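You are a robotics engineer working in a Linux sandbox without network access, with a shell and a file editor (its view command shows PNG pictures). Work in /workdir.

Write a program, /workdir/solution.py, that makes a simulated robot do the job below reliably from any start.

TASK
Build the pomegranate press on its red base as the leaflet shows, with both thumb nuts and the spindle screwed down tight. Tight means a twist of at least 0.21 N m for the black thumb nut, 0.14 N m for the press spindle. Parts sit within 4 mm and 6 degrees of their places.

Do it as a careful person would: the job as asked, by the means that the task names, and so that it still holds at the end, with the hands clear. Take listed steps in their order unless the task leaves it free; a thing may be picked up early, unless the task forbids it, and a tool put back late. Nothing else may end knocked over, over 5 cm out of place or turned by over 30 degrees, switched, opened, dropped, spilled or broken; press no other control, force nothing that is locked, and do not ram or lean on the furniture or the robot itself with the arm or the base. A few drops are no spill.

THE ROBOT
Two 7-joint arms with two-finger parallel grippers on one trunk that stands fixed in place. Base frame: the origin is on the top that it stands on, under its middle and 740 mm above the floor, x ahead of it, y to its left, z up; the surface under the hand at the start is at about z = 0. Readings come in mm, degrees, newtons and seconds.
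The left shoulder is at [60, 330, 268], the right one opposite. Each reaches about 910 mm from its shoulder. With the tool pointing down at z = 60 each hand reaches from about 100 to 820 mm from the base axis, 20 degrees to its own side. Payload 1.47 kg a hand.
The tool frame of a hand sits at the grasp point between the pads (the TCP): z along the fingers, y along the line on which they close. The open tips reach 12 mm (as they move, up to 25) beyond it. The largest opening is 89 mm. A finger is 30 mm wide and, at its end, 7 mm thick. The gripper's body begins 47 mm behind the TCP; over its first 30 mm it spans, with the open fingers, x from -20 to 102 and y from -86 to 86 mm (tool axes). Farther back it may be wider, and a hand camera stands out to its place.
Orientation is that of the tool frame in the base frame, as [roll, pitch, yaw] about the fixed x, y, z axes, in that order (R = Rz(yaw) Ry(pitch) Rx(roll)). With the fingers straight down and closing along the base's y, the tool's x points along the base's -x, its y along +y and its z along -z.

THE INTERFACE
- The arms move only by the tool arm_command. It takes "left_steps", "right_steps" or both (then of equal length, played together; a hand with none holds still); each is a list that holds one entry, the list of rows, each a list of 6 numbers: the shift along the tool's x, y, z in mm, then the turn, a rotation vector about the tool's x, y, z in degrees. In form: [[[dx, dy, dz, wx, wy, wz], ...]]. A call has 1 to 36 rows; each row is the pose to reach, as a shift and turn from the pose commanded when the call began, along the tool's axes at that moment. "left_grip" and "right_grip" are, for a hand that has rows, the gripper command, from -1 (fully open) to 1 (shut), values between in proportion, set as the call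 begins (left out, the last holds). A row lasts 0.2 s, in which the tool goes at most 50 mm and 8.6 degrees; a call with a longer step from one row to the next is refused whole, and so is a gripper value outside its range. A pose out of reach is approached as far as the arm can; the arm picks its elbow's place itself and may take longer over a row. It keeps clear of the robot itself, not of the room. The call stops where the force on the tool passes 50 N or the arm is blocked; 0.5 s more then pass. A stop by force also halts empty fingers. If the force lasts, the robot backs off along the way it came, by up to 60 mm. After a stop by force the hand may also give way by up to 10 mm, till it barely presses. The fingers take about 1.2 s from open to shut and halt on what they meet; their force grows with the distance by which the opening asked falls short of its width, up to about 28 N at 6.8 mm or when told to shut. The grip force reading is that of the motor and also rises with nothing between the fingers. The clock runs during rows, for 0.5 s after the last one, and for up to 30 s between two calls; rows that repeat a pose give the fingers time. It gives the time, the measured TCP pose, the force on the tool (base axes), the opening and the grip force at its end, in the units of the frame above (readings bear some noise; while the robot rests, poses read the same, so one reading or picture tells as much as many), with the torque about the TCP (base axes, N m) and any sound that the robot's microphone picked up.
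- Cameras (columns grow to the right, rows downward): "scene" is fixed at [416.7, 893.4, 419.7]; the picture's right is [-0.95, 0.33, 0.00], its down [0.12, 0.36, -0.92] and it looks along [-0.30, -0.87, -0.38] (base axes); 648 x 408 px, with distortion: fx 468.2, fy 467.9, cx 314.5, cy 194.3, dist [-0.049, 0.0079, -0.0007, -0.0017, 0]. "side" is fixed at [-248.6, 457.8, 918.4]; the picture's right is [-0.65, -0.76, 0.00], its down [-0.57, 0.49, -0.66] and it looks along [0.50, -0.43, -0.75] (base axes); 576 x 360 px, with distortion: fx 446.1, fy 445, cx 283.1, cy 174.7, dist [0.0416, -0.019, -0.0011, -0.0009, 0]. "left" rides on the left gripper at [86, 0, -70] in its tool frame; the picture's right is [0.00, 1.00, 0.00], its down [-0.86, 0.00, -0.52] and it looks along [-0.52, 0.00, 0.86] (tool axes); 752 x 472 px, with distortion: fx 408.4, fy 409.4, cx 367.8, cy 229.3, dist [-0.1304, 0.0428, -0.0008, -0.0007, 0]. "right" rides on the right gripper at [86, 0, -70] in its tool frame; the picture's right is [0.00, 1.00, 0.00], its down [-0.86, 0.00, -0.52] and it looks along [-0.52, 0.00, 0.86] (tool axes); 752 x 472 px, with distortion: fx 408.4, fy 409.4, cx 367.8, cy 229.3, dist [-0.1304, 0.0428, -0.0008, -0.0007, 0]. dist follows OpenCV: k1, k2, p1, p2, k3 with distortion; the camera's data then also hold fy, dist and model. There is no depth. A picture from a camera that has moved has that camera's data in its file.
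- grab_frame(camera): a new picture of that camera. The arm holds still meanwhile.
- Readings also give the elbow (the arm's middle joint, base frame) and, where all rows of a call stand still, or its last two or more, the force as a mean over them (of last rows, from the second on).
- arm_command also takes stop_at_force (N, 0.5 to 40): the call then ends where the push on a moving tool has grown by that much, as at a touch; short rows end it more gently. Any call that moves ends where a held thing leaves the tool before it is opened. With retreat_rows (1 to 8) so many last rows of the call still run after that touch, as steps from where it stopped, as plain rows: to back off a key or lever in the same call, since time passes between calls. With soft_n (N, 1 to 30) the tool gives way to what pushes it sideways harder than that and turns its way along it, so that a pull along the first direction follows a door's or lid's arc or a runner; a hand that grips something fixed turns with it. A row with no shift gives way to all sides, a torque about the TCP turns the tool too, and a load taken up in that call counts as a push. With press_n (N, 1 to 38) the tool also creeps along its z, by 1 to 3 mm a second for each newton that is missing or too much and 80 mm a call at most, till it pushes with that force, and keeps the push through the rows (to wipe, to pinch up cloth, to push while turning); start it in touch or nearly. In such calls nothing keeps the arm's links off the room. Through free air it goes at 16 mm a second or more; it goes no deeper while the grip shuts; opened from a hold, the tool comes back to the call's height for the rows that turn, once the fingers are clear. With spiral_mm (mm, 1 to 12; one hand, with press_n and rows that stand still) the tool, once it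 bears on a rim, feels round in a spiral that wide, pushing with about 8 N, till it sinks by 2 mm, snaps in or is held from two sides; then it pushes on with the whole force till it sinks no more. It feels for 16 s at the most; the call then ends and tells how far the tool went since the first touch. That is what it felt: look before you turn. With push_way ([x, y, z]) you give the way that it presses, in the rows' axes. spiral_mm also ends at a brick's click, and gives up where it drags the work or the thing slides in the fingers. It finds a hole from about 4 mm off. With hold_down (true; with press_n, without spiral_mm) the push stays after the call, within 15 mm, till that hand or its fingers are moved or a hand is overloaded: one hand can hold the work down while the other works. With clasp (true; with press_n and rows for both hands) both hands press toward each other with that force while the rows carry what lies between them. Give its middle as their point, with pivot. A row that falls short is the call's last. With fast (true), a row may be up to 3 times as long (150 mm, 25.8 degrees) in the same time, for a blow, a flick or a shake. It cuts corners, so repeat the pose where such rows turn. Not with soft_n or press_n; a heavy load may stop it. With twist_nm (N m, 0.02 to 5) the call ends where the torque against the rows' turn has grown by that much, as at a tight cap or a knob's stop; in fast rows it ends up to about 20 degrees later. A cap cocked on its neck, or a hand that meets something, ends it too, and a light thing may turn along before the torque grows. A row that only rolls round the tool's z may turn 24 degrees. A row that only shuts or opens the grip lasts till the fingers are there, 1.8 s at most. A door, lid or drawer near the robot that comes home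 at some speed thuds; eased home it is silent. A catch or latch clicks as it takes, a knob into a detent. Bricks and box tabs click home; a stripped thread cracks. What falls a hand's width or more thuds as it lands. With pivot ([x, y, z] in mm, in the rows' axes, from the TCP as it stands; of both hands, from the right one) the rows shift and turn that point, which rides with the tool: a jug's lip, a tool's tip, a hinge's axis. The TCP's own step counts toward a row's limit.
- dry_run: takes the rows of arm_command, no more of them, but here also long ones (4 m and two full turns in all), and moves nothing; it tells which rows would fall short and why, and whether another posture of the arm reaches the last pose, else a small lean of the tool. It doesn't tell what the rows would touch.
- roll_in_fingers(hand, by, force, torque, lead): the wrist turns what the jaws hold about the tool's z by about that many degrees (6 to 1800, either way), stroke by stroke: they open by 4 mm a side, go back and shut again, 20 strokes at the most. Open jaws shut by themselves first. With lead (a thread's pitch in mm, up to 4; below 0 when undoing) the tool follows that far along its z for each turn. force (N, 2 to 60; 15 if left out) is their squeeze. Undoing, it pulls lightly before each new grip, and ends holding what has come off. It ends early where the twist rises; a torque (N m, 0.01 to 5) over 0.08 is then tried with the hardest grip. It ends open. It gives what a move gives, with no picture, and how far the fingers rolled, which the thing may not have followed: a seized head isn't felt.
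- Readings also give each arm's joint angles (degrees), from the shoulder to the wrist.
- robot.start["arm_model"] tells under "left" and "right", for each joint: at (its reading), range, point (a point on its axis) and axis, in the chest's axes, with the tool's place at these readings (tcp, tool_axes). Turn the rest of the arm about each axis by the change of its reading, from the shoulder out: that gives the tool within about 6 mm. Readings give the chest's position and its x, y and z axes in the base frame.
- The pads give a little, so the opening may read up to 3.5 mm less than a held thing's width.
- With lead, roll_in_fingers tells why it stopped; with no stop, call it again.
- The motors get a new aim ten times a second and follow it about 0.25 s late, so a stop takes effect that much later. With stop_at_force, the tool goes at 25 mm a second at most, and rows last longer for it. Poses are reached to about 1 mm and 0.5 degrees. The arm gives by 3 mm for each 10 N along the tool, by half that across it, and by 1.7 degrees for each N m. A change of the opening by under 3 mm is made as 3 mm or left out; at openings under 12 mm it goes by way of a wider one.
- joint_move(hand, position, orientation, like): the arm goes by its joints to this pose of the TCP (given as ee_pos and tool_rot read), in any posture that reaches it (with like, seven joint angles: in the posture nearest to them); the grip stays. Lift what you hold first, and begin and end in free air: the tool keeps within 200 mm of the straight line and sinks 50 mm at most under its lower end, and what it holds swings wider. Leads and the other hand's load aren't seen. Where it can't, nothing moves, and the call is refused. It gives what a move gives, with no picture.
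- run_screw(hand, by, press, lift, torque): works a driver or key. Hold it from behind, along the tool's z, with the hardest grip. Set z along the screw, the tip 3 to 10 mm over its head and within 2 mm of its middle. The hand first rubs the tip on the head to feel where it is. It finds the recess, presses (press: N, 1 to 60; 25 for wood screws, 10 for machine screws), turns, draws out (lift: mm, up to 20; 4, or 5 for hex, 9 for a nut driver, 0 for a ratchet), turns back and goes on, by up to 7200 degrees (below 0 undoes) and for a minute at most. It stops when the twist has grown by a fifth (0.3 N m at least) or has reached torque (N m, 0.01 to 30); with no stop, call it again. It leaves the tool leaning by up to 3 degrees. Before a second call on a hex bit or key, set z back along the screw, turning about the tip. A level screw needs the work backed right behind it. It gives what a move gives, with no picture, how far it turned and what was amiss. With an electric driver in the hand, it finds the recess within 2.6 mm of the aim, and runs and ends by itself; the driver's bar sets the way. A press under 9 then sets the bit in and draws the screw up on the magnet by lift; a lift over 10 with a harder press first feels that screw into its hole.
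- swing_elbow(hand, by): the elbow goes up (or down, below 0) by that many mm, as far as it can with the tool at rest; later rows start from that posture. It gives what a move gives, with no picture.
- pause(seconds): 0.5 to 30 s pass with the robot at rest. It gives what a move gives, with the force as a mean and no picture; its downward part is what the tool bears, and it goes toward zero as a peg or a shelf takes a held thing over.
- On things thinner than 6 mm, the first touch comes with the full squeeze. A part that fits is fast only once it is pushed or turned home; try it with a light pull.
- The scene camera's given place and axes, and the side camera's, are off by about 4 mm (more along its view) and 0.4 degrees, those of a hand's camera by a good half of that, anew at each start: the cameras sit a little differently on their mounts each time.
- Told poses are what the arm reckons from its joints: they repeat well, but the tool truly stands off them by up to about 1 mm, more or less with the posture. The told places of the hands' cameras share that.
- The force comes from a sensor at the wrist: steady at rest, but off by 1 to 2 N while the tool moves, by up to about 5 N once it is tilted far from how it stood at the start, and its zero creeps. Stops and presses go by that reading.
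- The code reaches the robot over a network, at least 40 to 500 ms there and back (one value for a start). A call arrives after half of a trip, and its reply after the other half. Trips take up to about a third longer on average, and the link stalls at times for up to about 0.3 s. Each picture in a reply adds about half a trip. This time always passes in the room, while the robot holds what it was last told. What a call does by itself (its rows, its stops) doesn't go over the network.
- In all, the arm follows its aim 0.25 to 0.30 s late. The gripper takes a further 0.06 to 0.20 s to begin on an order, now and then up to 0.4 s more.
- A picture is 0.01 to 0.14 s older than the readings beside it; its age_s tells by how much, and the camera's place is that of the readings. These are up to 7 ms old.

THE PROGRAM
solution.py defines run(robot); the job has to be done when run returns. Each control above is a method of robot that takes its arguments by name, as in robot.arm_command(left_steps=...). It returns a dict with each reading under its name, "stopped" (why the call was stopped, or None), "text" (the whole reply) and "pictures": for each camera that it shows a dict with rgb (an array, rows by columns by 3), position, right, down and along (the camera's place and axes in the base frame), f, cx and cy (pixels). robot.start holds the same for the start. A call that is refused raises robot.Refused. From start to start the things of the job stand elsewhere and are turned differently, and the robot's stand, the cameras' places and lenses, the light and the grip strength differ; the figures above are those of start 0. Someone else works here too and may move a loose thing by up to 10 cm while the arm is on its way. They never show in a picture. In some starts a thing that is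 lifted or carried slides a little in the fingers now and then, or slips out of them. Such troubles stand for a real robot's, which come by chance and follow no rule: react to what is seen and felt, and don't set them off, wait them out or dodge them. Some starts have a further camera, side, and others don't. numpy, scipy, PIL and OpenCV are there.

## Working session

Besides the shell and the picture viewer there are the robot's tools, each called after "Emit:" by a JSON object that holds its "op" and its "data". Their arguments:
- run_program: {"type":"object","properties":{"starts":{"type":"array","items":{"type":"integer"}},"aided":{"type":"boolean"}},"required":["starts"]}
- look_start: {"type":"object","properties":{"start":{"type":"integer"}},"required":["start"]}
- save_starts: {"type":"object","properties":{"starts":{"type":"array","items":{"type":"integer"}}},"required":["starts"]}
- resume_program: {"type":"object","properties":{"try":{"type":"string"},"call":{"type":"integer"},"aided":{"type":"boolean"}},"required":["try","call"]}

Start 0 reads:
t: 0.0
left_ee_pos: [388.6, 251.6, 304.2]
left_tool_rot: [180.0, 0.1, -179.9]
left_contact_force: [0.0, 0.0, 0.0]
left_ft_torque: [0.0, 0.0, 0.0]
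left_grip_width: 88.8
left_grasp_force: 0.0
left_joint angles: [80.4, -47.2, -46.4, 128.3, -32.2, 88.6, -134.1]
left_elbow: [66.2, 524.1, 494.1]
right_ee_pos: [383.9, -79.6, 335.3]
right_tool_rot: [180.0, 0.0, 179.9]
right_contact_force: [0.0, 0.0, 0.0]
right_ft_torque: [0.0, 0.0, 0.0]
right_grip_width: 88.8
right_grasp_force: 0.1
right_joint angles: [43.6, -13.5, -5.1, 113.4, -1.2, 80.1, -141.1]
right_elbow: [49.9, -345.9, 565.1]
chest position: [-0.1, 0.2, 267.9]
chest axes: [[1.0, -0.0004, 0.0], [0.0004, 1.0, 0.0], [0.0, 0.0, 1.0]]
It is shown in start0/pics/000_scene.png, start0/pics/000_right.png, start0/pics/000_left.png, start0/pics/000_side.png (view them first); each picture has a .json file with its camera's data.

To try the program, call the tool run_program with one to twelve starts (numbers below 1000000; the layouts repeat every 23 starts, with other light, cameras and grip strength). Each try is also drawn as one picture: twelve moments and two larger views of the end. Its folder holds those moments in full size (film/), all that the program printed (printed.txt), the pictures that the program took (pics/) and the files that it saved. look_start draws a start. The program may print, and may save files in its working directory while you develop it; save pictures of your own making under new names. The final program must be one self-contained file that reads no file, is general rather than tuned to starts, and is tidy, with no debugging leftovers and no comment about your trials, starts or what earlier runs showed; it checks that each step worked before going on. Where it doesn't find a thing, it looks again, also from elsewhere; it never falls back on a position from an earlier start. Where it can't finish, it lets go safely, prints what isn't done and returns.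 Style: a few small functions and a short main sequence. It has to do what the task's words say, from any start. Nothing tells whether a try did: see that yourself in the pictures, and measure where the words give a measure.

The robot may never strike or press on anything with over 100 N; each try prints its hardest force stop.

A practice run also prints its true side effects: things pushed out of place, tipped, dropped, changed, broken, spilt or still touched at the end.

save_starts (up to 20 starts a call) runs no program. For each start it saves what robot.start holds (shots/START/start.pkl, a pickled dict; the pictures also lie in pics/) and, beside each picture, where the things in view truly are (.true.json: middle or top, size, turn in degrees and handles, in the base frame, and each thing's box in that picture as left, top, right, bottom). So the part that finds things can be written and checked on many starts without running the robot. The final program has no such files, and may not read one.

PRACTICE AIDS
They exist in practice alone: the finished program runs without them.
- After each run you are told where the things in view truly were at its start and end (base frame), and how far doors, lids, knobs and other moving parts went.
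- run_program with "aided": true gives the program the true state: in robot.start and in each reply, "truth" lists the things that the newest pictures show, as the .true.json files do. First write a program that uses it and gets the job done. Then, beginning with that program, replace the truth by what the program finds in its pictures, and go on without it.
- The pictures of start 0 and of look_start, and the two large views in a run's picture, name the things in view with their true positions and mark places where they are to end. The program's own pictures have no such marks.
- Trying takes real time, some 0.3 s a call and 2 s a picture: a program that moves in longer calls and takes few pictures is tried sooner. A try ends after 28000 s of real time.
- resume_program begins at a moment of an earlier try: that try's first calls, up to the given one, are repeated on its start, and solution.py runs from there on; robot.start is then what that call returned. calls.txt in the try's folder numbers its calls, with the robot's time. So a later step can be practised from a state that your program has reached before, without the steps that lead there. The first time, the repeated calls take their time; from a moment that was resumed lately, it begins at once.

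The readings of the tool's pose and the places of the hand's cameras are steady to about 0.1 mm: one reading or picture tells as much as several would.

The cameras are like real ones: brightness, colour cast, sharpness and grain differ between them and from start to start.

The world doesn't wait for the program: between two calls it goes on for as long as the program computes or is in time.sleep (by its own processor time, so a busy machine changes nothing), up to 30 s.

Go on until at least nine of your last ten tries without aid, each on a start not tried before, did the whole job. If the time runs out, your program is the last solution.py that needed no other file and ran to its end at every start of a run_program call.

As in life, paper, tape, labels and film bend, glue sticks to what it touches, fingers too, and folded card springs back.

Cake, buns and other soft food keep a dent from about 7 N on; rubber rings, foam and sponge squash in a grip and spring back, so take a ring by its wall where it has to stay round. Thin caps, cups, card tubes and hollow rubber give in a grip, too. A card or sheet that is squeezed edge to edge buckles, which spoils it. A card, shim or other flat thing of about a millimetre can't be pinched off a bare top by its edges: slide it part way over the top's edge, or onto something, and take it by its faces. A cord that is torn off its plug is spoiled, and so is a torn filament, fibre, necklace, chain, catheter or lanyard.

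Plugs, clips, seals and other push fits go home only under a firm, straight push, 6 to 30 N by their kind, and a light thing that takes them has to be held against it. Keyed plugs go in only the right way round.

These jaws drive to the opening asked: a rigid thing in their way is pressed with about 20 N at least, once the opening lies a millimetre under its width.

```bash
cd /workdir; ls -laR . | head -50; for f in start0/pics/*.json; do echo $f; cat $f; echo; done; nproc; free -g; python3 -V; pip list 2>/dev/null
```

```text
.:
total 16
drwxr-xr-x  4 agent agent 4096 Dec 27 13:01 .
drwxr-xr-x 22 root  root  4096 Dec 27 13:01 ..
drwxr-xr-x  2 agent agent 4096 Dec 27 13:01 pics
drwxr-xr-x  3 agent agent 4096 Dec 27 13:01 start0

./pics:
total 8
drwxr-xr-x 2 agent agent 4096 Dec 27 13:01 .
drwxr-xr-x 4 agent agent 4096 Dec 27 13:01 ..

./start0:
total 12
drwxr-xr-x 3 agent agent 4096 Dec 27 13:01 .
drwxr-xr-x 4 agent agent 4096 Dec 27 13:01 ..
drwxr-xr-x 2 agent agent 4096 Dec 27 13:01 pics

./start0/pics:
total 1780
drwxr-xr-x 2 agent agent   4096 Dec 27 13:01 .
drwxr-xr-x 3 agent agent   4096 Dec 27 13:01 ..
-rw-r--r-- 1 agent agent    272 Jan  1  1970 000_left.json
-rw-r--r-- 1 agent agent 505793 Jan  1  1970 000_left.png
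-rw-r--r-- 1 agent agent    271 Jan  1  1970 000_right.json
-rw-r--r-- 1 agent agent 561762 Jan  1  1970 000_right.png
-rw-r--r-- 1 agent agent    273 Jan  1  1970 000_scene.json
-rw-r--r-- 1 agent agent 379877 Jan  1  1970 000_scene.png
-rw-r--r-- 1 agent agent    273 Jan  1  1970 000_side.json
-rw-r--r-- 1 agent agent 343799 Jan  1  1970 000_side.png
start0/pics/000_left.json
{"position": [303.7, 251.7, 374.0], "right": [-0.0013, 1.0, 0.0019], "down": [0.8549, 0.0001, 0.5188], "along": [0.5188, 0.0023, -0.8549], "f": 408.4, "cx": 367.8, "cy": 229.3, "fy": 409.4, "dist": [-0.1304, 0.0428, -0.0008, -0.0007, 0], "model": "radial", "age_s": 0.029}
start0/pics/000_right.json
{"position": [298.6, -79.4, 406.2], "right": [0.0014, 1.0, 0.0011], "down": [0.8563, -0.0018, 0.5165], "along": [0.5165, 0.0002, -0.8563], "f": 408.4, "cx": 367.8, "cy": 229.3, "fy": 409.4, "dist": [-0.1304, 0.0428, -0.0008, -0.0007, 0], "model": "radial", "age_s": 0.03}
start0/pics/000_scene.json
{"position": [416.7, 893.4, 419.7], "right": [-0.9457, 0.325, 0.0], "down": [0.1249, 0.3633, -0.9233], "along": [-0.3001, -0.8731, -0.3842], "f": 468.2, "cx": 314.5, "cy": 194.3, "fy": 467.9, "dist": [-0.049, 0.0079, -0.0007, -0.0017, 0], "model": "radial", "age_s": 0.103}
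start0/pics/000_side.json
{"position": [-248.6, 457.8, 918.4], "right": [-0.65, -0.7599, 0.0], "down": [-0.5693, 0.487, -0.6624], "along": [0.5033, -0.4305, -0.7492], "f": 446.1, "cx": 283.1, "cy": 174.7, "fy": 445.0, "dist": [0.0416, -0.019, -0.0011, -0.0009, 0], "model": "radial", "age_s": 0.092}
2
               total        used        free      shared  buff/cache   available
Mem:               3           0           3           0           0           3
Swap:              0           0           0
Python 3.13.15
```

View /workdir/start0/pics/000_scene.png

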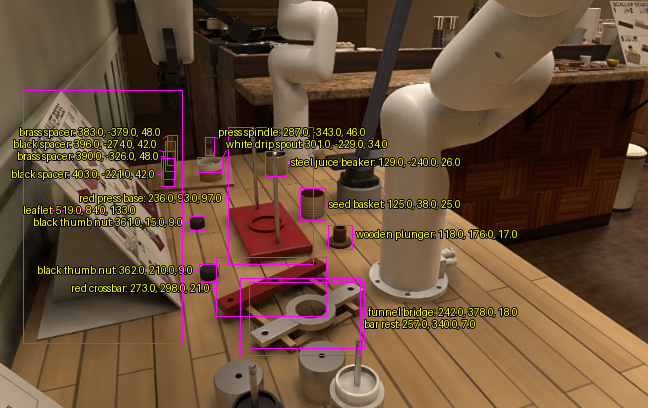

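View /workdir/start0/pics/000_right.png

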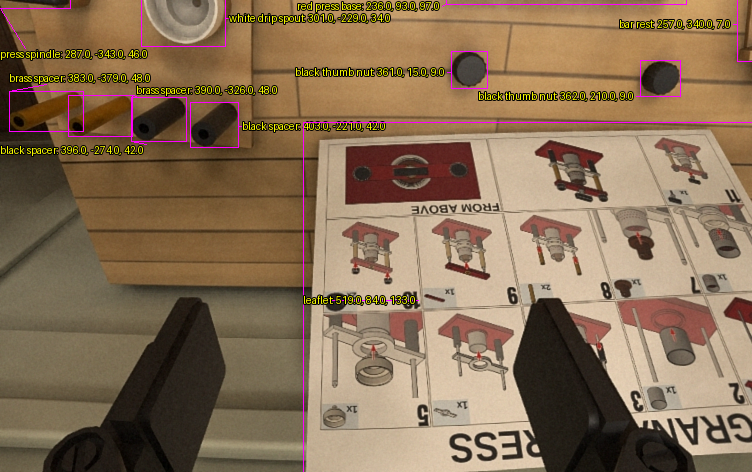

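View /workdir/start0/pics/000_left.png

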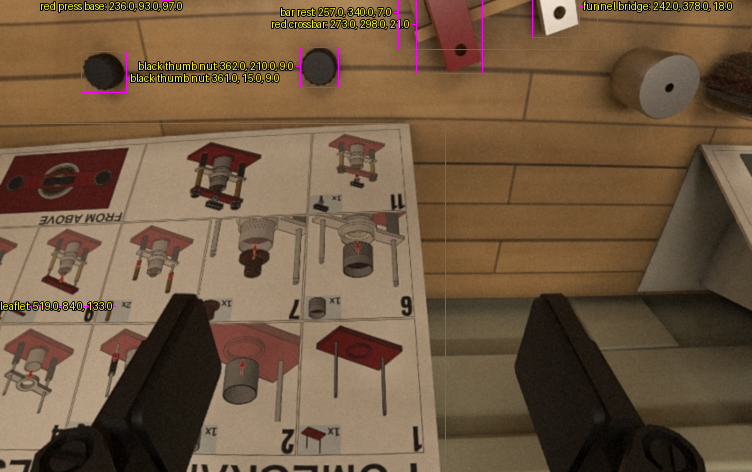

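View /workdir/start0/pics/000_side.png

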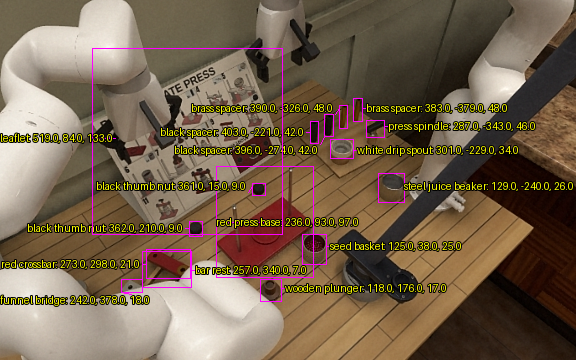

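Emit:
{"op": "save_starts", "data": {"starts": [0,1,2,3,4,5,6,7,8,9,10,11]}}

```text
shots/0: start.pkl, pics/000_scene.true.json, pics/000_right.true.json, pics/000_left.true.json, pics/000_side.true.json
shots/1: start.pkl, pics/000_scene.true.json, pics/000_right.true.json, pics/000_left.true.json, pics/000_side.true.json
shots/2: start.pkl, pics/000_scene.true.json, pics/000_right.true.json, pics/000_left.true.json, pics/000_side.true.json
shots/3: start.pkl, pics/000_scene.true.json, pics/000_right.true.json, pics/000_left.true.json, pics/000_side.true.json
shots/4: start.pkl, pics/000_scene.true.json, pics/000_right.true.json, pics/000_left.true.json, pics/000_side.true.json
shots/5: start.pkl, pics/000_scene.true.json, pics/000_right.true.json, pics/000_left.true.json, pics/000_side.true.json
shots/6: start.pkl, pics/000_scene.true.json, pics/000_right.true.json, pics/000_left.true.json, pics/000_side.true.json
shots/7: start.pkl, pics/000_scene.true.json, pics/000_right.true.json, pics/000_left.true.json, pics/000_side.true.json
shots/8: start.pkl, pics/000_scene.true.json, pics/000_right.true.json, pics/000_left.true.json, pics/000_side.true.json
shots/9: start.pkl, pics/000_scene.true.json, pics/000_right.true.json, pics/000_left.true.json, pics/000_side.true.json
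shots/10: start.pkl, pics/000_scene.true.json, pics/000_right.true.json, pics/000_left.true.json, pics/000_side.true.json
shots/11: start.pkl, pics/000_scene.true.json, pics/000_right.true.json, pics/000_left.true.json, pics/000_side.true.json
```

Emit:
{"op": "save_starts", "data": {"starts": [12,13,14,15,16,17,18,19,20,21,22,23,24]}}

```text
shots/12: start.pkl, pics/000_scene.true.json, pics/000_right.true.json, pics/000_left.true.json, pics/000_side.true.json
shots/13: start.pkl, pics/000_scene.true.json, pics/000_right.true.json, pics/000_left.true.json, pics/000_side.true.json
shots/14: start.pkl, pics/000_scene.true.json, pics/000_right.true.json, pics/000_left.true.json, pics/000_side.true.json
shots/15: start.pkl, pics/000_scene.true.json, pics/000_right.true.json, pics/000_left.true.json, pics/000_side.true.json
shots/16: start.pkl, pics/000_scene.true.json, pics/000_right.true.json, pics/000_left.true.json, pics/000_side.true.json
shots/17: start.pkl, pics/000_scene.true.json, pics/000_right.true.json, pics/000_left.true.json, pics/000_side.true.json
shots/18: start.pkl, pics/000_scene.true.json, pics/000_right.true.json, pics/000_left.true.json, pics/000_side.true.json
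shots/19: start.pkl, pics/000_scene.true.json, pics/000_right.true.json, pics/000_left.true.json, pics/000_side.true.json
shots/20: start.pkl, pics/000_scene.true.json, pics/000_right.true.json, pics/000_left.true.json, pics/000_side.true.json
shots/21: start.pkl, pics/000_scene.true.json, pics/000_right.true.json, pics/000_left.true.json, pics/000_side.true.json
shots/22: start.pkl, pics/000_scene.true.json, pics/000_right.true.json, pics/000_left.true.json, pics/000_side.true.json
shots/23: start.pkl, pics/000_scene.true.json, pics/000_right.true.json, pics/000_left.true.json, pics/000_side.true.json
shots/24: start.pkl, pics/000_scene.true.json, pics/000_right.true.json, pics/000_left.true.json, pics/000_side.true.json
```

```bash
cd /workdir; ls -la shots/0 shots/0/pics; cat shots/0/pics/000_scene.true.json; python3 -c "
import pickle
s=pickle.load(open('shots/0/start.pkl','rb'))
for k,v in s.items():
    if k=='pictures':
        for c,p in v.items(): print(c,{a:(b if a!='rgb' else b.shape) for a,b in p.items()})
    else: print(k,repr(v))
"; python3 -c "import cv2,scipy,numpy;print(cv2.__version__,scipy.__version__,numpy.__version__)"; python3 -c "import matplotlib"; python3 -c "import torch"; python3 -c "import sklearn"; which gcc g++
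```

```text
shots/0:
total 3480
drwxr-xr-x  3 agent agent    4096 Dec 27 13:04 .
drwxr-xr-x 27 agent agent    4096 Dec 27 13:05 ..
drwxr-xr-x  2 agent agent    4096 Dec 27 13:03 pics
-rw-r--r--  1 agent agent 3550352 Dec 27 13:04 start.pkl

shots/0/pics:
total 1816
drwxr-xr-x 2 agent agent   4096 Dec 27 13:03 .
drwxr-xr-x 3 agent agent   4096 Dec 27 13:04 ..
-rw-r--r-- 1 agent agent    272 Jan  1  1970 000_left.json
-rw-r--r-- 1 agent agent 526498 Jan  1  1970 000_left.png
-rw-r--r-- 1 agent agent   2457 Jan  1  1970 000_left.true.json
-rw-r--r-- 1 agent agent    271 Jan  1  1970 000_right.json
-rw-r--r-- 1 agent agent 570671 Jan  1  1970 000_right.png
-rw-r--r-- 1 agent agent   2565 Jan  1  1970 000_right.true.json
-rw-r--r-- 1 agent agent    273 Jan  1  1970 000_scene.json
-rw-r--r-- 1 agent agent 372809 Jan  1  1970 000_scene.png
-rw-r--r-- 1 agent agent   2726 Jan  1  1970 000_scene.true.json
-rw-r--r-- 1 agent agent    273 Jan  1  1970 000_side.json
-rw-r--r-- 1 agent agent 335907 Jan  1  1970 000_side.png
-rw-r--r-- 1 agent agent   2725 Jan  1  1970 000_side.true.json
{"time_s": 0.0, "things": [{"name": "red press base", "centre": [236.0, 93.0, 97.0], "size": [210.0, 115.0, 194.0], "yaw": -89.0, "tilt": 0, "foot_top_z": [0.0, 194.0], "box": [228, 127, 313, 264]}, {"name": "steel juice beaker", "centre": [129.0, -240.0, 26.0], "size": [56.0, 56.0, 52.0], "yaw": -178.0, "tilt": 0, "foot_top_z": [0.0, 52.0], "box": [265, 151, 287, 176]}, {"name": "black spacer", "centre": [403.0, -221.0, 42.0], "size": [22.0, 22.0, 66.0], "yaw": 173.0, "tilt": 0, "foot_top_z": [9.0, 75.0], "box": [161, 158, 174, 186]}, {"name": "brass spacer", "centre": [390.0, -326.0, 48.0], "size": [16.0, 16.0, 78.0], "yaw": 173.0, "tilt": 0, "foot_top_z": [9.0, 87.0], "box": [165, 141, 175, 171]},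 {"name": "black spacer", "centre": [396.0, -274.0, 42.0], "size": [22.0, 22.0, 66.0], "yaw": 173.0, "tilt": 0, "foot_top_z": [9.0, 75.0], "box": [163, 151, 175, 179]}, {"name": "brass spacer", "centre": [383.0, -379.0, 48.0], "size": [16.0, 16.0, 78.0], "yaw": 173.0, "tilt": 0, "foot_top_z": [9.0, 87.0], "box": [167, 135, 177, 165]}, {"name": "funnel bridge", "centre": [242.0, 378.0, 18.0], "size": [184.0, 70.0, 10.0], "yaw": 21.0, "tilt": 0, "foot_top_z": [13.0, 23.0], "box": [249, 282, 364, 348]}, {"name": "white drip spout", "centre": [301.0, -229.0, 34.0], "size": [60.0, 60.0, 44.0], "yaw": 173.0, "tilt": 0, "foot_top_z": [12.0, 56.0], "box": [197, 157, 222, 172]}, {"name": "seed basket", "centre": [125.0, 38.0, 25.0], "size": [52.0, 52.0, 50.0], "yaw": -168.0, "tilt": 0, "foot_top_z": [0.0, 50.0], "box": [300, 188, 325, 220]}, {"name": "wooden plunger", "centre": [118.0, 176.0, 17.0], "size": [45.0, 45.0, 34.0], "yaw": -153.0, "tilt": 0, "foot_top_z": [0.0, 34.0], "box": [328, 225, 352, 249]}, {"name": "red crossbar", "centre": [273.0, 298.0, 21.0], "size": [184.0, 28.0, 14.0], "yaw": 21.0, "tilt": 0, "foot_top_z": [14.0, 28.0], "box": [216, 257, 326, 316]}, {"name": "black thumb nut", "centre": [362.0, 210.0, 9.0], "size": [30.0, 30.0, 18.0], "yaw": 151.0, "tilt": 0, "foot_top_z": [0.0, 18.0], "box": [199, 264, 219, 282]}, {"name": "black thumb nut", "centre": [361.0, 15.0, 9.0], "size": [30.0, 30.0, 18.0], "yaw": 180.0, "tilt": 0, "foot_top_z": [0.0, 18.0], "box": [189, 216, 205, 230]}, {"name": "press spindle", "centre": [287.0, -343.0, 46.0], "size": [56.0, 21.0, 67.0], "yaw": -97.0, "tilt": 0, "foot_top_z": [12.0, 79.0], "box": [205, 137, 214, 155]}, {"name": "leaflet", "centre": [519.0, 84.0, 133.0], "size": [420.0, 193.0, 265.0], "yaw": -87.0, "tilt": 0, "foot_top_z":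 [0.0, 265.0], "box": [23, 90, 182, 343]}, {"name": "bar rest", "centre": [257.0, 340.0, 7.0], "size": [126.0, 150.0, 14.0], "yaw": 21.0, "tilt": 0, "foot_top_z": [0.0, 14.0], "box": [240, 278, 360, 355]}]}stopped None
text 't: 0.0\nleft_ee_pos: [388.6, 251.6, 304.2]\nleft_tool_rot: [180.0, 0.1, -179.9]\nleft_contact_force: [0.0, 0.0, 0.0]\nleft_ft_torque: [0.0, 0.0, 0.0]\nleft_grip_width: 88.8\nleft_grasp_force: 0.0\nleft_joint angles: [80.4, -47.2, -46.4, 128.3, -32.2, 88.6, -134.1]\nleft_elbow: [66.2, 524.1, 494.1]\nright_ee_pos: [383.9, -79.6, 335.3]\nright_tool_rot: [180.0, 0.0, 179.9]\nright_contact_force: [0.0, 0.0, 0.0]\nright_ft_torque: [0.0, 0.0, 0.0]\nright_grip_width: 88.8\nright_grasp_force: 0.1\nright_joint angles: [43.6, -13.5, -5.1, 113.4, -1.2, 80.1, -141.1]\nright_elbow: [49.9, -345.9, 565.1]\nchest position: [-0.1, 0.2, 267.9]\nchest axes: [[1.0, -0.0004, 0.0], [0.0004, 1.0, 0.0], [0.0, 0.0, 1.0]]'
t 0.0
left_ee_pos [388.6, 251.6, 304.2]
left_tool_rot [180.0, 0.1, -179.9]
left_contact_force [0.0, 0.0, 0.0]
left_ft_torque [0.0, 0.0, 0.0]
left_grip_width 88.8
left_grasp_force 0.0
left_joint angles [80.4, -47.2, -46.4, 128.3, -32.2, 88.6, -134.1]
left_elbow [66.2, 524.1, 494.1]
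right_ee_pos [383.9, -79.6, 335.3]
right_tool_rot [180.0, 0.0, 179.9]
right_contact_force [0.0, 0.0, 0.0]
right_ft_torque [0.0, 0.0, 0.0]
right_grip_width 88.8
right_grasp_force 0.1
right_joint angles [43.6, -13.5, -5.1, 113.4, -1.2, 80.1, -141.1]
right_elbow [49.9, -345.9, 565.1]
chest position [-0.1, 0.2, 267.9]
chest axes [[1.0, -0.0004, 0.0], [0.0004, 1.0, 0.0], [0.0, 0.0, 1.0]]
scene {'position': array([416.7, 893.4, 419.7]), 'right': array([-0.9457,  0.325 ,  0.    ]), 'down': array([ 0.1249,  0.3633, -0.9233]), 'along': array([-0.3001, -0.8731, -0.3842]), 'f': 468.2, 'cx': 314.5, 'cy': 194.3, 'fy': 467.9, 'dist': array([-0.049 ,  0.0079, -0.0007, -0.0017,  0.    ]), 'model': 'radial', 'age_s': 0.103, 'rgb': (408, 648, 3)}
right {'position': array([298.6, -79.4, 406.2]), 'right': array([0.0014, 1.    , 0.0011]), 'down': array([ 0.8563, -0.0018,  0.5165]), 'along': array([ 5.165e-01,  2.000e-04, -8.563e-01]), 'f': 408.4, 'cx': 367.8, 'cy': 229.3, 'fy': 409.4, 'dist': array([-0.1304,  0.0428, -0.0008, -0.0007,  0.    ]), 'model': 'radial', 'age_s': 0.03, 'rgb': (472, 752, 3)}
left {'position': array([303.7, 251.7, 374. ]), 'right': array([-0.0013,  1.    ,  0.0019]), 'down': array([8.549e-01, 1.000e-04, 5.188e-01]), 'along': array([ 0.5188,  0.0023, -0.8549]), 'f': 408.4, 'cx': 367.8, 'cy': 229.3, 'fy': 409.4, 'dist': array([-0.1304,  0.0428, -0.0008, -0.0007,  0.    ]), 'model': 'radial', 'age_s': 0.029, 'rgb': (472, 752, 3)}
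side {'position': array([-248.6,  457.8,  918.4]), 'right': array([-0.65  , -0.7599,  0.    ]), 'down': array([-0.5693,  0.487 , -0.6624]), 'along': array([ 0.5033, -0.4305, -0.7492]), 'f': 446.1, 'cx': 283.1, 'cy': 174.7, 'fy': 445.0, 'dist': array([ 0.0416, -0.019 , -0.0011, -0.0009,  0.    ]), 'model': 'radial', 'age_s': 0.092, 'rgb': (360, 576, 3)}
arm_model {'left': {'at': [80.42, -47.24, -46.37, 128.33, -32.23, 88.6, -134.09], 'range': [[-175.0, 175.0], [-116.0, 118.0], [-175.0, 175.0], [-3.0, 181.0], [-175.0, 175.0], [-95.0, 178.0], [-175.0, 175.0]], 'point': [[60.0, 330.0, 0.0], [60.0, 330.0, 0.0], [24.2, 542.1, 199.0], [65.8, 524.2, 225.5], [335.0, 306.3, 283.1], [335.0, 306.3, 283.1], [388.2, 251.8, 186.1]], 'axis': [[0.0, 0.0, -1.0], [0.9861, 0.1663, 0.0], [0.1221, -0.724, -0.6789], [0.5986, 0.5993, -0.5315], [-0.6968, 0.7169, 0.0236], [0.7171, 0.6969, 0.002], [-0.002, -0.0008, 1.0]], 'slides': [False, False, False, False, False, False, False], 'tcp': [388.5, 251.9, 36.3], 'tool_axes': [[-1.0, -0.0016, -0.002], [-0.0016, 1.0, 0.0008], [0.002, 0.0008, -1.0]]}, 'right': {'at': [43.61, -13.55, -5.15, 113.44, -1.21, 80.11, -141.12], 'range': [[-175.0, 175.0], [-116.0, 118.0], [-175.0, 175.0], [-3.0, 181.0], [-175.0, 175.0], [-95.0, 178.0], [-175.0, 175.0]], 'point': [[60.0, -330.0, 0.0], [60.0, -330.0, 0.0], [10.3, -377.3, 284.9], [50.4, -345.7, 297.1], [324.7, -127.1, 314.3], [324.7, -127.1, 314.3], [383.8, -79.5, 217.3]], 'axis': [[0.0, 0.0, 1.0], [-0.6898, 0.724, 0.0], [-0.1696, -0.1616, 0.9722], [-0.6239, 0.7813, 0.021], [0.7674, 0.6175, -0.1726], [-0.6268, 0.7791, 0.0002], [-0.0008, -0.0004, -1.0]], 'slides': [False, False, False, False, False, False, False], 'tcp': [383.7, -79.6, 67.5], 'tool_axes': [[-1.0, 0.0011, 0.0008], [0.0011, 1.0, -0.0004], [-0.0008,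 -0.0004, -1.0]]}}
4.12.0 1.16.1 2.3.5Traceback (most recent call last):
  File "<string>", line 1, in <module>
    import matplotlib
ModuleNotFoundError: No module named 'matplotlib'
Traceback (most recent call last):
  File "<string>", line 1, in <module>
    import torch
ModuleNotFoundError: No module named 'torch'
Traceback (most recent call last):
  File "<string>", line 1, in <module>
    import sklearn
ModuleNotFoundError: No module named 'sklearn'
which: no gcc in (/usr/local/sbin:/usr/local/bin:/usr/sbin:/usr/bin:/sbin:/bin)
which: no g++ in (/usr/local/sbin:/usr/local/bin:/usr/sbin:/usr/bin:/sbin:/bin)
```

```bash
cd /workdir; mkdir -p dev tmp; cat > dev/summ.py <<'E'
import json,glob,pickle,numpy as np
for s in range(25):
    st=pickle.load(open(f'shots/{s}/start.pkl','rb'))
    T={}
    for f in glob.glob(f'shots/{s}/pics/*.true.json'):
        for t in json.load(open(f))['things']:
            T[(t['name'],tuple(t['centre']))]=t
    print('==',s,list(st['pictures']),st['left_ee_pos'],st['right_ee_pos'],st['left_tool_rot'],st['right_tool_rot'],st['pictures']['scene']['position'], st['chest position'])
    print('; '.join(f"{t['name'].replace('black ','b').replace('press ','')} {[int(x) for x in t['centre']]} {int(t['yaw'])}" for k,t in sorted(T.items())))
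    if s in(0,1,2,3): print({t['name']:(t['size'],t['foot_top_z']) for k,t in T.items()})
E
python3 dev/summ.py | cut -c1-900
```

```text
== 0 ['scene', 'right', 'left', 'side'] [388.6, 251.6, 304.2] [383.9, -79.6, 335.3] [180.0, 0.1, -179.9] [180.0, 0.0, 179.9] [416.7 893.4 419.7] [-0.1, 0.2, 267.9]
bar rest [257, 340, 7] 21; bspacer [396, -274, 42] 173; bspacer [403, -221, 42] 173; bthumb nut [361, 15, 9] 180; bthumb nut [362, 210, 9] 151; brass spacer [383, -379, 48] 173; brass spacer [390, -326, 48] 173; funnel bridge [242, 378, 18] 21; leaflet [519, 84, 133] -87; spindle [287, -343, 46] -97; red crossbar [273, 298, 21] 21; red base [236, 93, 97] -89; seed basket [125, 38, 25] -168; steel juice beaker [129, -240, 26] -178; white drip spout [301, -229, 34] 173; wooden plunger [118, 176, 17] -153
{'red press base': ([210.0, 115.0, 194.0], [0.0, 194.0]), 'steel juice beaker': ([56.0, 56.0, 52.0], [0.0, 52.0]), 'black spacer': ([22.0, 22.0, 66.0], [9.0, 75.0]), 'brass spacer': ([16.0, 16.0, 78.0], [9.0, 87.0]), 'funnel bridge': ([184.0, 70.0, 10.0], [13.0, 23.0]), 'white drip spout': ([60.0, 60.0, 44.0], [12.0, 56.0]), 'seed basket': ([52.0, 52.0, 50.0], [0.0, 50.0]), 'wooden plunger': ([45.0, 45.0, 34.0], [0.0, 34.0]), 'red crossbar': ([184.0, 28.0, 14.0], [14.0, 28.0]), 'black thumb nut': ([30.0, 30.0, 18.0], [0.0, 18.0]), 'press spindle': ([56.0, 21.0, 67.0], [12.0, 79.0]), 'leaflet': ([420.0, 193.0, 265.0], [0.0, 265.0]), 'bar rest': ([126.0, 150.0, 14.0], [0.0, 14.0])}
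== 1 ['scene', 'right', 'left', 'side'] [435.4, 315.9, 286.9] [386.4, -65.4, 282.7] [180.0, 0.0, 179.9] [-179.9, 0.0, 179.9] [-680.4 -894.6  588.3] [0.2, -0.0, 267.9]
bar rest [315, 366, 7] 0; bspacer [425, -264, 42] 179; bspacer [427, -211, 42] 179; bthumb nut [376, 37, 9] -160; bthumb nut [377, 151, 9] 162; brass spacer [423, -370, 48] 179; brass spacer [424, -317, 48] 179; funnel bridge [314, 406, 18] 0; leaflet [523, 99, 133] -91; spindle [324, -343, 46] -91; red crossbar [315, 321, 21] 0; red base [255, 122, 97] -90; seed basket [197, -32, 25] -173; steel juice beaker [77, -190, 26] -153; white drip spout [326, -228, 34] 179; wooden plunger [115, 58, 17] -170
{'red press base': ([210.0, 115.0, 194.0], [0.0, 194.0]), 'steel juice beaker': ([56.0, 56.0, 52.0], [0.0, 52.0]), 'black spacer': ([22.0, 22.0, 66.0], [9.0, 75.0]), 'brass spacer': ([16.0, 16.0, 78.0], [9.0, 87.0]), 'funnel bridge': ([184.0, 70.0, 10.0], [13.0, 23.0]), 'white drip spout': ([60.0, 60.0, 44.0], [12.0, 56.0]), 'seed basket': ([52.0, 52.0, 50.0], [0.0, 50.0]), 'wooden plunger': ([45.0, 45.0, 34.0], [0.0, 34.0]), 'red crossbar': ([184.0, 28.0, 14.0], [14.0, 28.0]), 'black thumb nut': ([30.0, 30.0, 18.0], [0.0, 18.0]), 'press spindle': ([56.0, 21.0, 67.0], [12.0, 79.0]), 'leaflet': ([420.0, 193.0, 265.0], [0.0, 265.0]), 'bar rest': ([126.0, 150.0, 14.0], [0.0, 14.0])}
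== 2 ['scene', 'right', 'left', 'side'] [357.6, 292.8, 328.9] [385.0, -71.5, 334.1] [-179.9, -0.1, 179.9] [-179.9, -0.1, 179.9] [445.1 885.8 469.4] [0.0, -0.0, 268.1]
bar rest [269, 357, 7] 16; bspacer [362, -269, 42] 176; bspacer [365, -216, 42] 176; bthumb nut [355, 148, 9] 169; bthumb nut [359, 96, 9] -167; brass spacer [355, -375, 48] 176; brass spacer [359, -322, 48] 176; funnel bridge [258, 395, 18] 16; leaflet [512, 80, 133] -93; spindle [257, -344, 46] -94; red crossbar [281, 313, 21] 16; red base [245, 104, 97] -84; seed basket [102, 57, 25] 177; steel juice beaker [64, -200, 26] -162; white drip spout [264, -230, 34] 176; wooden plunger [125, 138, 17] 152
{'red press base': ([210.0, 115.0, 194.0], [0.0, 194.0]), 'steel juice beaker': ([56.0, 56.0, 52.0], [0.0, 52.0]), 'black spacer': ([22.0, 22.0, 66.0], [9.0, 75.0]), 'brass spacer': ([16.0, 16.0, 78.0], [9.0, 87.0]), 'funnel bridge': ([184.0, 70.0, 10.0], [13.0, 23.0]), 'white drip spout': ([60.0, 60.0, 44.0], [12.0, 56.0]), 'seed basket': ([52.0, 52.0, 50.0], [0.0, 50.0]), 'wooden plunger': ([45.0, 45.0, 34.0], [0.0, 34.0]), 'red crossbar': ([184.0, 28.0, 14.0], [14.0, 28.0]), 'black thumb nut': ([30.0, 30.0, 18.0], [0.0, 18.0]), 'press spindle': ([56.0, 21.0, 67.0], [12.0, 79.0]), 'leaflet': ([420.0, 193.0, 265.0], [0.0, 265.0]), 'bar rest': ([126.0, 150.0, 14.0], [0.0, 14.0])}
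== 3 ['scene', 'right', 'left', 'side'] [394.7, 446.5, 276.3] [388.4, 51.2, 354.3] [-180.0, 0.0, 180.0] [180.0, 0.0, -180.0] [ 383.3 -768.4  559.8] [0.2, 0.1, 268.0]
bspacer [448, -162, 42] -175; bspacer [453, -215, 42] -175; bthumb nut [415, 150, 9] -180; bthumb nut [415, 220, 9] -180; brass spacer [457, -268, 48] -175; brass spacer [461, -321, 48] -175; funnel bridge [227, 440, 18] 9; spindle [360, -305, 46] -85; red crossbar [240, 356, 21] 9; red base [308, 170, 97] -101; seed basket [164, 84, 25] -170; steel juice beaker [106, -70, 26] -170; steel mill crown [320, 550, 25] -180; steel mill crown [415, 550, 25] -180; white drip spout [350, -191, 34] -175; wooden plunger [155, 200, 17] 144
{'red press base': ([210.0, 115.0, 194.0], [0.0, 194.0]), 'steel juice beaker': ([56.0, 56.0, 52.0], [0.0, 52.0]), 'black spacer': ([22.0, 22.0, 66.0], [9.0, 75.0]), 'brass spacer': ([16.0, 16.0, 78.0], [9.0, 87.0]), 'funnel bridge': ([184.0, 70.0, 10.0], [13.0, 23.0]), 'white drip spout': ([60.0, 60.0, 44.0], [12.0, 56.0]), 'seed basket': ([52.0, 52.0, 50.0], [0.0, 50.0]), 'wooden plunger': ([45.0, 45.0, 34.0], [0.0, 34.0]), 'red crossbar': ([184.0, 28.0, 14.0], [14.0, 28.0]), 'black thumb nut': ([30.0, 30.0, 18.0], [0.0, 18.0]), 'press spindle': ([56.0, 21.0, 67.0], [12.0, 79.0]), 'steel mill crown': ([54.0, 54.0, 50.0], [0.0, 50.0])}
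== 4 ['scene', 'right', 'left', 'side'] [464.4, 438.8, 316.6] [460.9, -36.0, 249.6] [180.0, 0.0, -179.9] [-179.8, 0.0, -180.0] [ 449.8 -866.8  460.9] [-0.0, -0.0, 268.0]
bspacer [384, -210, 42] -173; bspacer [390, -263, 42] -173; bthumb nut [369, 215, 9] -167; bthumb nut [374, 65, 9] 153; brass spacer [396, -316, 48] -173; brass spacer [403, -368, 48] -173; funnel bridge [248, 393, 18] -1; leaflet [529, 89, 133] -90; spindle [301, -356, 46] -83; red crossbar [246, 308, 21] -1; red base [242, 111, 97] -86; seed basket [99, 27, 25] -164; steel juice beaker [101, -116, 26] -165; steel mill crown [365, 500, 25] 180; white drip spout [287, -242, 34] -173; wooden plunger [97, 124, 17] 151
== 5 ['scene', 'right', 'left', 'side'] [468.9, 385.2, 264.2] [491.3, -12.1, 287.3] [180.0, 0.1, 179.9] [180.0, 0.1, -180.0] [ 498.7 -836.3  336.6] [0.0, -0.0, 268.0]
bspacer [372, -208, 42] -178; bspacer [374, -261, 42] -178; bthumb nut [344, 176, 9] -179; bthumb nut [380, 235, 9] -169; brass spacer [376, -314, 48] -178; brass spacer [379, -367, 48] -178; funnel bridge [245, 371, 18] 2; leaflet [517, 147, 133] -92; spindle [278, -347, 46] -88; red crossbar [248, 286, 21] 2; red base [244, 113, 97] -95; seed basket [119, 65, 25] 171; steel juice beaker [157, -233, 26] -149; steel mill crown [365, 500, 25] -180; white drip spout [273, -232, 34] -178; wooden plunger [115, 166, 17] 154
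== 6 ['scene', 'right', 'left', 'side'] [342.1, 311.4, 352.8] [383.1, -75.8, 294.7] [-179.8, 0.0, 179.9] [-179.8, 0.0, -179.8] [ 368.6 -796.1  512.9] [0.0, -0.1, 268.2]
bspacer [360, -256, 42] 176; bspacer [364, -203, 42] 176; bthumb nut [360, 225, 9] -147; bthumb nut [380, 71, 9] 169; brass spacer [353, -361, 48] 176; brass spacer [357, -309, 48] 176; funnel bridge [219, 395, 18] 17; leaflet [518, 135, 133] -90; parts board [299, -279, 20] -94; spindle [255, -331, 46] -94; red crossbar [244, 313, 21] 17; red base [256, 89, 97] -94; seed basket [145, -7, 25] 173; steel juice beaker [65, -158, 26] 141; white drip spout [263, -216, 34] 176; wooden plunger [89, 106, 17] 169
== 7 ['scene', 'right', 'left', 'side'] [401.3, 352.7, 327.4] [433.9, -329.7, 326.6] [180.0, 0.1, 180.0] [180.0, 0.1, -180.0] [297.  936.2 401.2] [0.0, 0.0, 268.1]
bspacer [374, -251, 42] 178; bspacer [376, -198, 42] 178; bthumb nut [375, 212, 9] 177; bthumb nut [376, 77, 9] 177; brass spacer [370, -357, 48] 178; brass spacer [372, -304, 48] 178; funnel bridge [257, 358, 18] -32; leaflet [518, 153, 133] -93; spindle [271, -329, 46] -92; red crossbar [213, 285, 21] -32; red base [256, 90, 97] -101; seed basket [95, 77, 25] 151; steel juice beaker [99, -224, 26] -173; steel mill crown [365, 500, 25] -180; white drip spout [276, -214, 34] 178; wooden plunger [90, 161, 17] -177
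== 8 ['scene', 'right', 'left', 'side'] [406.0, 346.7, 314.4] [384.8, -74.4, 338.4] [180.0, 0.0, 179.9] [180.0, 0.0, -180.0] [  516.4 -1577.    705.8] [0.1, -0.2, 267.9]
bar rest [324, 319, 7] -6; bspacer [384, -208, 42] -173; bspacer [391, -261, 42] -173; bthumb nut [344, 128, 9] -168; bthumb nut [354, 199, 9] 158; brass spacer [397, -313, 48] -173; brass spacer [404, -366, 48] -173; funnel bridge [328, 359, 18] -6; leaflet [524, 50, 133] -90; spindle [302, -355, 46] -83; red crossbar [319, 274, 21] -6; red base [240, 94, 97] -97; seed basket [101, 48, 25] 175; steel juice beaker [109, -200, 26] -159; white drip spout [288, -240, 34] -173; wooden plunger [102, 155, 17] 167
== 9 ['scene', 'right', 'left', 'side'] [345.6, 307.7, 342.1] [461.7, -26.7, 247.0] [-180.0, 0.0, 179.9] [-180.0, 0.0, 180.0] [ 398.1 -825.   317.9] [0.2, -0.0, 268.0]
bar rest [229, 365, 7] 11; bspacer [367, -245, 42] 180; bspacer [367, -192, 42] 180; bthumb nut [357, 225, 9] 171; bthumb nut [358, 172, 9] -179; brass spacer [366, -351, 48] 180; brass spacer [366, -298, 48] 180; funnel bridge [222, 404, 18] 11; leaflet [513, 95, 133] -90; spindle [266, -326, 46] -90; red crossbar [238, 320, 21] 11; red base [241, 117, 97] -88; seed basket [85, 64, 25] 166; steel juice beaker [155, -258, 26] -165; white drip spout [267, -211, 34] 180; wooden plunger [126, 197, 17] -153
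== 10 ['scene', 'right', 'left', 'side'] [376.7, 269.5, 345.2] [461.8, -32.1, 312.2] [180.0, 0.1, 180.0] [180.0, 0.0, 179.9] [543.6 870.3 541.7] [0.0, 0.0, 268.0]
bar rest [393, 371, 7] -1; bspacer [481, -274, 42] 176; bspacer [484, -221, 42] 176; bthumb nut [475, 206, 9] -166; bthumb nut [481, 105, 9] -168; brass spacer [474, -380, 48] 176; brass spacer [477, -327, 48] 176; funnel bridge [393, 411, 18] -1; leaflet [614, 88, 133] -90; spindle [376, -350, 46] -94; red crossbar [392, 326, 21] -1; red base [375, 130, 97] -90; seed basket [202, 58, 25] 176; steel juice beaker [146, -74, 26] -156; white drip spout [383, -235, 34] 176; wooden plunger [199, 187, 17] 142
== 11 ['scene', 'right', 'left', 'side'] [385.7, 255.1, 333.1] [455.6, -79.0, 269.5] [180.0, 0.1, 180.0] [180.0, 0.0, 180.0] [363.8 905.9 416.9] [-0.1, 0.2, 268.0]
bar rest [311, 338, 7] 3; bspacer [406, -278, 42] 174; bspacer [412, -225, 42] 174; bthumb nut [378, 221, 9] -154; bthumb nut [381, 55, 9] 153; brass spacer [394, -383, 48] 174; brass spacer [400, -331, 48] 174; funnel bridge [308, 378, 18] 3; leaflet [524, 66, 133] -89; spindle [298, -349, 46] -96; red crossbar [313, 293, 21] 3; red base [267, 111, 97] -89; seed basket [219, -51, 25] -147; steel juice beaker [29, -147, 26] -167; white drip spout [310, -234, 34] 174; wooden plunger [145, 131, 17] -166
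== 12 ['scene', 'right', 'left', 'side'] [415.0, 465.3, 264.8] [462.8, -16.3, 259.5] [-180.0, 0.0, 179.9] [-180.0, 0.0, 180.0] [ 308.1 -825.1  389.8] [0.0, 0.1, 268.1]
bspacer [419, -229, 42] 176; bspacer [423, -176, 42] 176; bthumb nut [374, 310, 9] 167; bthumb nut [408, 119, 9] 154; brass spacer [411, -335, 48] 176; brass spacer [415, -282, 48] 176; funnel bridge [260, 438, 18] -17; spindle [313, -303, 46] -94; red crossbar [235, 357, 21] -17; red base [297, 148, 97] -96; seed basket [119, 125, 25] -157; steel juice beaker [107, -158, 26] -154; steel mill crown [320, 550, 25] 180; steel mill crown [415, 550, 25] 180; white drip spout [322, -189, 34] 176; wooden plunger [149, 206, 17] 171
== 13 ['scene', 'right', 'left', 'side'] [360.8, 400.8, 322.3] [462.8, 12.8, 275.4] [179.9, 0.0, 180.0] [180.0, 0.0, 179.9] [497.8 869.2 403. ] [0.2, -0.1, 267.9]
bspacer [360, -260, 42] 179; bspacer [360, -207, 42] 179; bthumb nut [362, 201, 9] -175; bthumb nut [399, 149, 9] -162; brass spacer [359, -366, 48] 179; brass spacer [359, -313, 48] 179; funnel bridge [326, 374, 18] 0; leaflet [532, 45, 133] -90; spindle [259, -341, 46] -91; red crossbar [326, 289, 21] 0; red base [253, 86, 97] -91; seed basket [116, 0, 25] -162; steel juice beaker [62, -222, 26] -154; steel mill crown [365, 500, 25] 180; white drip spout [260, -226, 34] 179; wooden plunger [164, 248, 17] 161
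== 14 ['scene', 'right', 'left', 'side'] [396.1, 415.7, 299.5] [462.6, 19.6, 283.9] [180.0, 0.1, 180.0] [-179.9, 0.0, 179.9] [ 515.7 -809.3  350.1] [0.0, 0.0, 267.9]
bspacer [358, -229, 42] -180; bspacer [358, -176, 42] -180; bthumb nut [359, 106, 9] 160; bthumb nut [374, 163, 9] 179; brass spacer [359, -335, 48] -180; brass spacer [359, -282, 48] -180; funnel bridge [319, 403, 18] -10; leaflet [530, 28, 133] -89; spindle [259, -311, 46] -90; red crossbar [304, 320, 21] -10; red base [243, 141, 97] -91; seed basket [96, 81, 25] -172; steel juice beaker [40, -142, 26] -175; steel mill crown [365, 500, 25] 180; white drip spout [258, -196, 34] -180; wooden plunger [115, 187, 17] 164
== 15 ['scene', 'right', 'left', 'side'] [356.7, 295.9, 355.2] [389.8, -33.2, 278.1] [-180.0, 0.0, -179.9] [-180.0, 0.0, -180.0] [  521.7 -1138.3   698.8] [0.0, -0.1, 268.0]
bar rest [376, 352, 7] -2; bspacer [365, -197, 42] -178; bspacer [368, -250, 42] -178; bthumb nut [379, 67, 9] 173; bthumb nut [384, 190, 9] 176; brass spacer [370, -303, 48] -178; brass spacer [372, -356, 48] -178; funnel bridge [377, 392, 18] -2; leaflet [526, 8, 133] -89; spindle [271, -336, 46] -88; red crossbar [375, 307, 21] -2; red base [254, 115, 97] -81; seed basket [125, -9, 25] 165; steel juice beaker [173, -119, 26] -164; white drip spout [266, -221, 34] -178; wooden plunger [105, 187, 17] 158
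== 16 ['scene', 'right', 'left', 'side'] [480.5, 433.4, 297.3] [386.2, -65.5, 344.7] [179.6, 0.0, -179.9] [-180.0, 0.0, 179.8] [393.  909.3 523.4] [-0.1, -0.2, 268.0]
bspacer [352, -190, 42] -178; bspacer [355, -243, 42] -178; bthumb nut [351, 68, 9] -171; bthumb nut [377, 159, 9] -179; brass spacer [357, -296, 48] -178; brass spacer [359, -349, 48] -178; funnel bridge [292, 385, 18] -1; leaflet [524, 13, 133] -88; spindle [258, -329, 46] -88; red crossbar [291, 300, 21] -1; red base [251, 97, 97] -84; seed basket [122, 69, 25] 164; steel juice beaker [136, -158, 26] 146; steel mill crown [365, 500, 25] -180; white drip spout [253, -215, 34] -178; wooden plunger [127, 201, 17] 177
== 17 ['scene', 'right', 'left', 'side'] [365.8, 283.6, 342.6] [512.2, -37.3, 263.2] [180.0, 0.0, 180.0] [180.0, 0.0, -180.0] [264.8 875.5 545.4] [-0.1, 0.1, 267.9]
bar rest [242, 364, 7] 6; bspacer [381, -217, 42] -178; bspacer [383, -270, 42] -178; bthumb nut [364, 42, 9] -170; bthumb nut [370, 191, 9] -168; brass spacer [385, -323, 48] -178; brass spacer [387, -376, 48] -178; funnel bridge [238, 404, 18] 6; leaflet [521, 48, 133] -87; spindle [286, -356, 46] -88; red crossbar [246, 319, 21] 6; red base [248, 135, 97] -100; seed basket [121, -6, 25] -150; steel juice beaker [217, -101, 26] -166; white drip spout [282, -241, 34] -178; wooden plunger [104, 114, 17] -167
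== 18 ['scene', 'right', 'left', 'side'] [477.0, 440.4, 324.8] [462.2, -18.1, 353.4] [-180.0, 0.0, 179.9] [179.9, 0.0, -180.0] [  510.4 -1206.8   524.2] [0.0, 0.2, 268.1]
bspacer [351, -200, 42] -174; bspacer [356, -253, 42] -174; bthumb nut [367, 158, 9] 169; bthumb nut [369, 209, 9] 169; brass spacer [361, -305, 48] -174; brass spacer [366, -358, 48] -174; funnel bridge [270, 370, 18] -2; leaflet [518, 105, 133] -88; spindle [264, -344, 46] -84; red crossbar [267, 285, 21] -2; red base [270, 128, 97] -93; seed basket [127, 52, 25] 171; steel juice beaker [66, -145, 26] 167; steel mill crown [365, 500, 25] 180; white drip spout [253, -229, 34] -174; wooden plunger [91, 180, 17] -167
== 19 ['scene', 'right', 'left', 'side'] [438.3, 304.8, 268.1] [459.8, -52.9, 254.8] [-180.0, 0.1, 180.0] [180.0, 0.0, 180.0] [ 282.3 -894.7  396.5] [-0.2, -0.0, 267.9]
bar rest [295, 319, 7] 4; bspacer [378, -218, 42] -177; bspacer [381, -271, 42] -177; bthumb nut [344, 63, 9] 173; bthumb nut [369, 194, 9] 146; brass spacer [384, -324, 48] -177; brass spacer [388, -377, 48] -177; funnel bridge [292, 359, 18] 4; leaflet [510, 42, 133] -91; spindle [286, -359, 46] -87; red crossbar [299, 274, 21] 4; red base [241, 108, 97] -95; seed basket [116, 68, 25] -176; steel juice beaker [138, -107, 26] -161; white drip spout [279, -244, 34] -177; wooden plunger [104, 172, 17] -147
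== 20 ['scene', 'right', 'left', 'side'] [448.7, 458.3, 271.3] [462.7, 7.1, 339.7] [179.9, 0.1, 180.0] [-179.9, 0.2, 179.9] [ 365.3 -836.   578.4] [-0.0, -0.1, 267.9]
bspacer [422, -210, 42] -178; bspacer [424, -262, 42] -178; bthumb nut [340, 195, 9] 178; bthumb nut [348, 128, 9] 159; brass spacer [426, -315, 48] -178; brass spacer [428, -368, 48] -178; funnel bridge [358, 416, 18] 2; leaflet [516, 49, 133] -93; spindle [327, -348, 46] -88; red crossbar [362, 331, 21] 2; red base [232, 113, 97] -91; seed basket [104, 35, 25] -162; steel juice beaker [216, -255, 26] 163; steel mill crown [365, 500, 25] 180; white drip spout [323, -233, 34] -178; wooden plunger [101, 184, 17] -150
== 21 ['scene', 'right', 'left', 'side'] [438.3, 398.7, 304.0] [462.5, -14.3, 250.3] [180.0, -0.1, 180.0] [-180.0, 0.0, -180.0] [ 417.3 -821.4  562.4] [-0.1, -0.1, 268.0]
bspacer [412, -268, 42] 178; bspacer [415, -215, 42] 178; bthumb nut [347, 183, 9] -154; bthumb nut [356, 43, 9] 165; brass spacer [408, -374, 48] 178; brass spacer [410, -321, 48] 178; funnel bridge [327, 399, 18] -11; leaflet [520, 99, 133] -90; spindle [309, -346, 46] -92; red crossbar [311, 316, 21] -11; red base [241, 138, 97] -93; seed basket [129, 42, 25] -161; steel juice beaker [166, -197, 26] 174; steel mill crown [365, 500, 25] 180; white drip spout [314, -231, 34] 178; wooden plunger [100, 201, 17] -170
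== 22 ['scene', 'right', 'left', 'side'] [468.3, 430.1, 327.3] [389.5, -41.2, 325.7] [180.0, 0.0, 180.0] [179.9, 0.0, -179.9] [ 500.5 -756.8  545.4] [-0.1, -0.0, 268.0]
bspacer [357, -223, 42] 179; bspacer [358, -170, 42] 179; bthumb nut [335, 42, 9] -171; bthumb nut [379, 130, 9] 179; brass spacer [355, -329, 48] 179; brass spacer [356, -276, 48] 179; funnel bridge [304, 415, 18] 0; leaflet [509, 58, 133] -91; spindle [255, -303, 46] -91; red crossbar [304, 330, 21] 0; red base [234, 139, 97] -87; seed basket [213, -41, 25] -165; steel juice beaker [77, -197, 26] -149; steel mill crown [365, 500, 25] 180; white drip spout [257, -188, 34] 179; wooden plunger [112, 57, 17] -171
== 23 ['scene', 'right', 'left', 'side'] [346.0, 306.9, 334.9] [382.7, -84.9, 328.4] [179.8, -0.1, -180.0] [179.9, 0.0, 179.9] [ 341.  -812.   551.3] [-0.0, -0.1, 268.0]
bar rest [257, 340, 7] 21; bspacer [396, -274, 42] 173; bspacer [403, -221, 42] 173; bthumb nut [361, 15, 9] 180; bthumb nut [362, 210, 9] 151; brass spacer [383, -379, 48] 173; brass spacer [390, -326, 48] 173; funnel bridge [242, 378, 18] 21; leaflet [519, 84, 133] -87; spindle [287, -343, 46] -97; red crossbar [273, 298, 21] 21; red base [236, 93, 97] -89; seed basket [125, 38, 25] -168; steel juice beaker [129, -240, 26] -178; white drip spout [301, -229, 34] 173; wooden plunger [118, 176, 17] -153
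== 24 ['scene', 'right', 'left', 'side'] [374.3, 271.3, 355.9] [458.5, -60.5, 245.7] [-179.9, 0.1, 179.8] [-180.0, 0.0, -180.0] [ 444.4 -803.1  549.5] [0.0, 0.1, 268.1]
bspacer [425, -263, 42] 179; bspacer [427, -210, 42] 179; bthumb nut [376, 37, 9] -160; bthumb nut [377, 151, 9] 162; brass spacer [423, -369, 48] 179; brass spacer [424, -316, 48] 179; funnel bridge [314, 406, 18] 0; leaflet [523, 100, 133] -91; parts board [365, -289, 20] -91; spindle [324, -343, 46] -91; red crossbar [315, 321, 21] 0; red base [255, 123, 97] -90; seed basket [197, -32, 25] -173; steel juice beaker [77, -190, 26] -153; white drip spout [326, -228, 34] 179; wooden plunger [115, 58, 17] -170
```

```bash
cd /workdir; python3 -c "
import cv2,numpy as np
for k in range(2):
    ims=[cv2.imread(f'shots/{s}/pics/000_scene.png') for s in range(k*12,k*12+12)]
    ims=[cv2.resize(i,(648,408)) for i in ims]
    cv2.imwrite(f'tmp/scenes{k}.png',np.vstack([np.hstack(ims[i*3:i*3+3]) for i in range(4)]))
"
```

```text
(no output)
```

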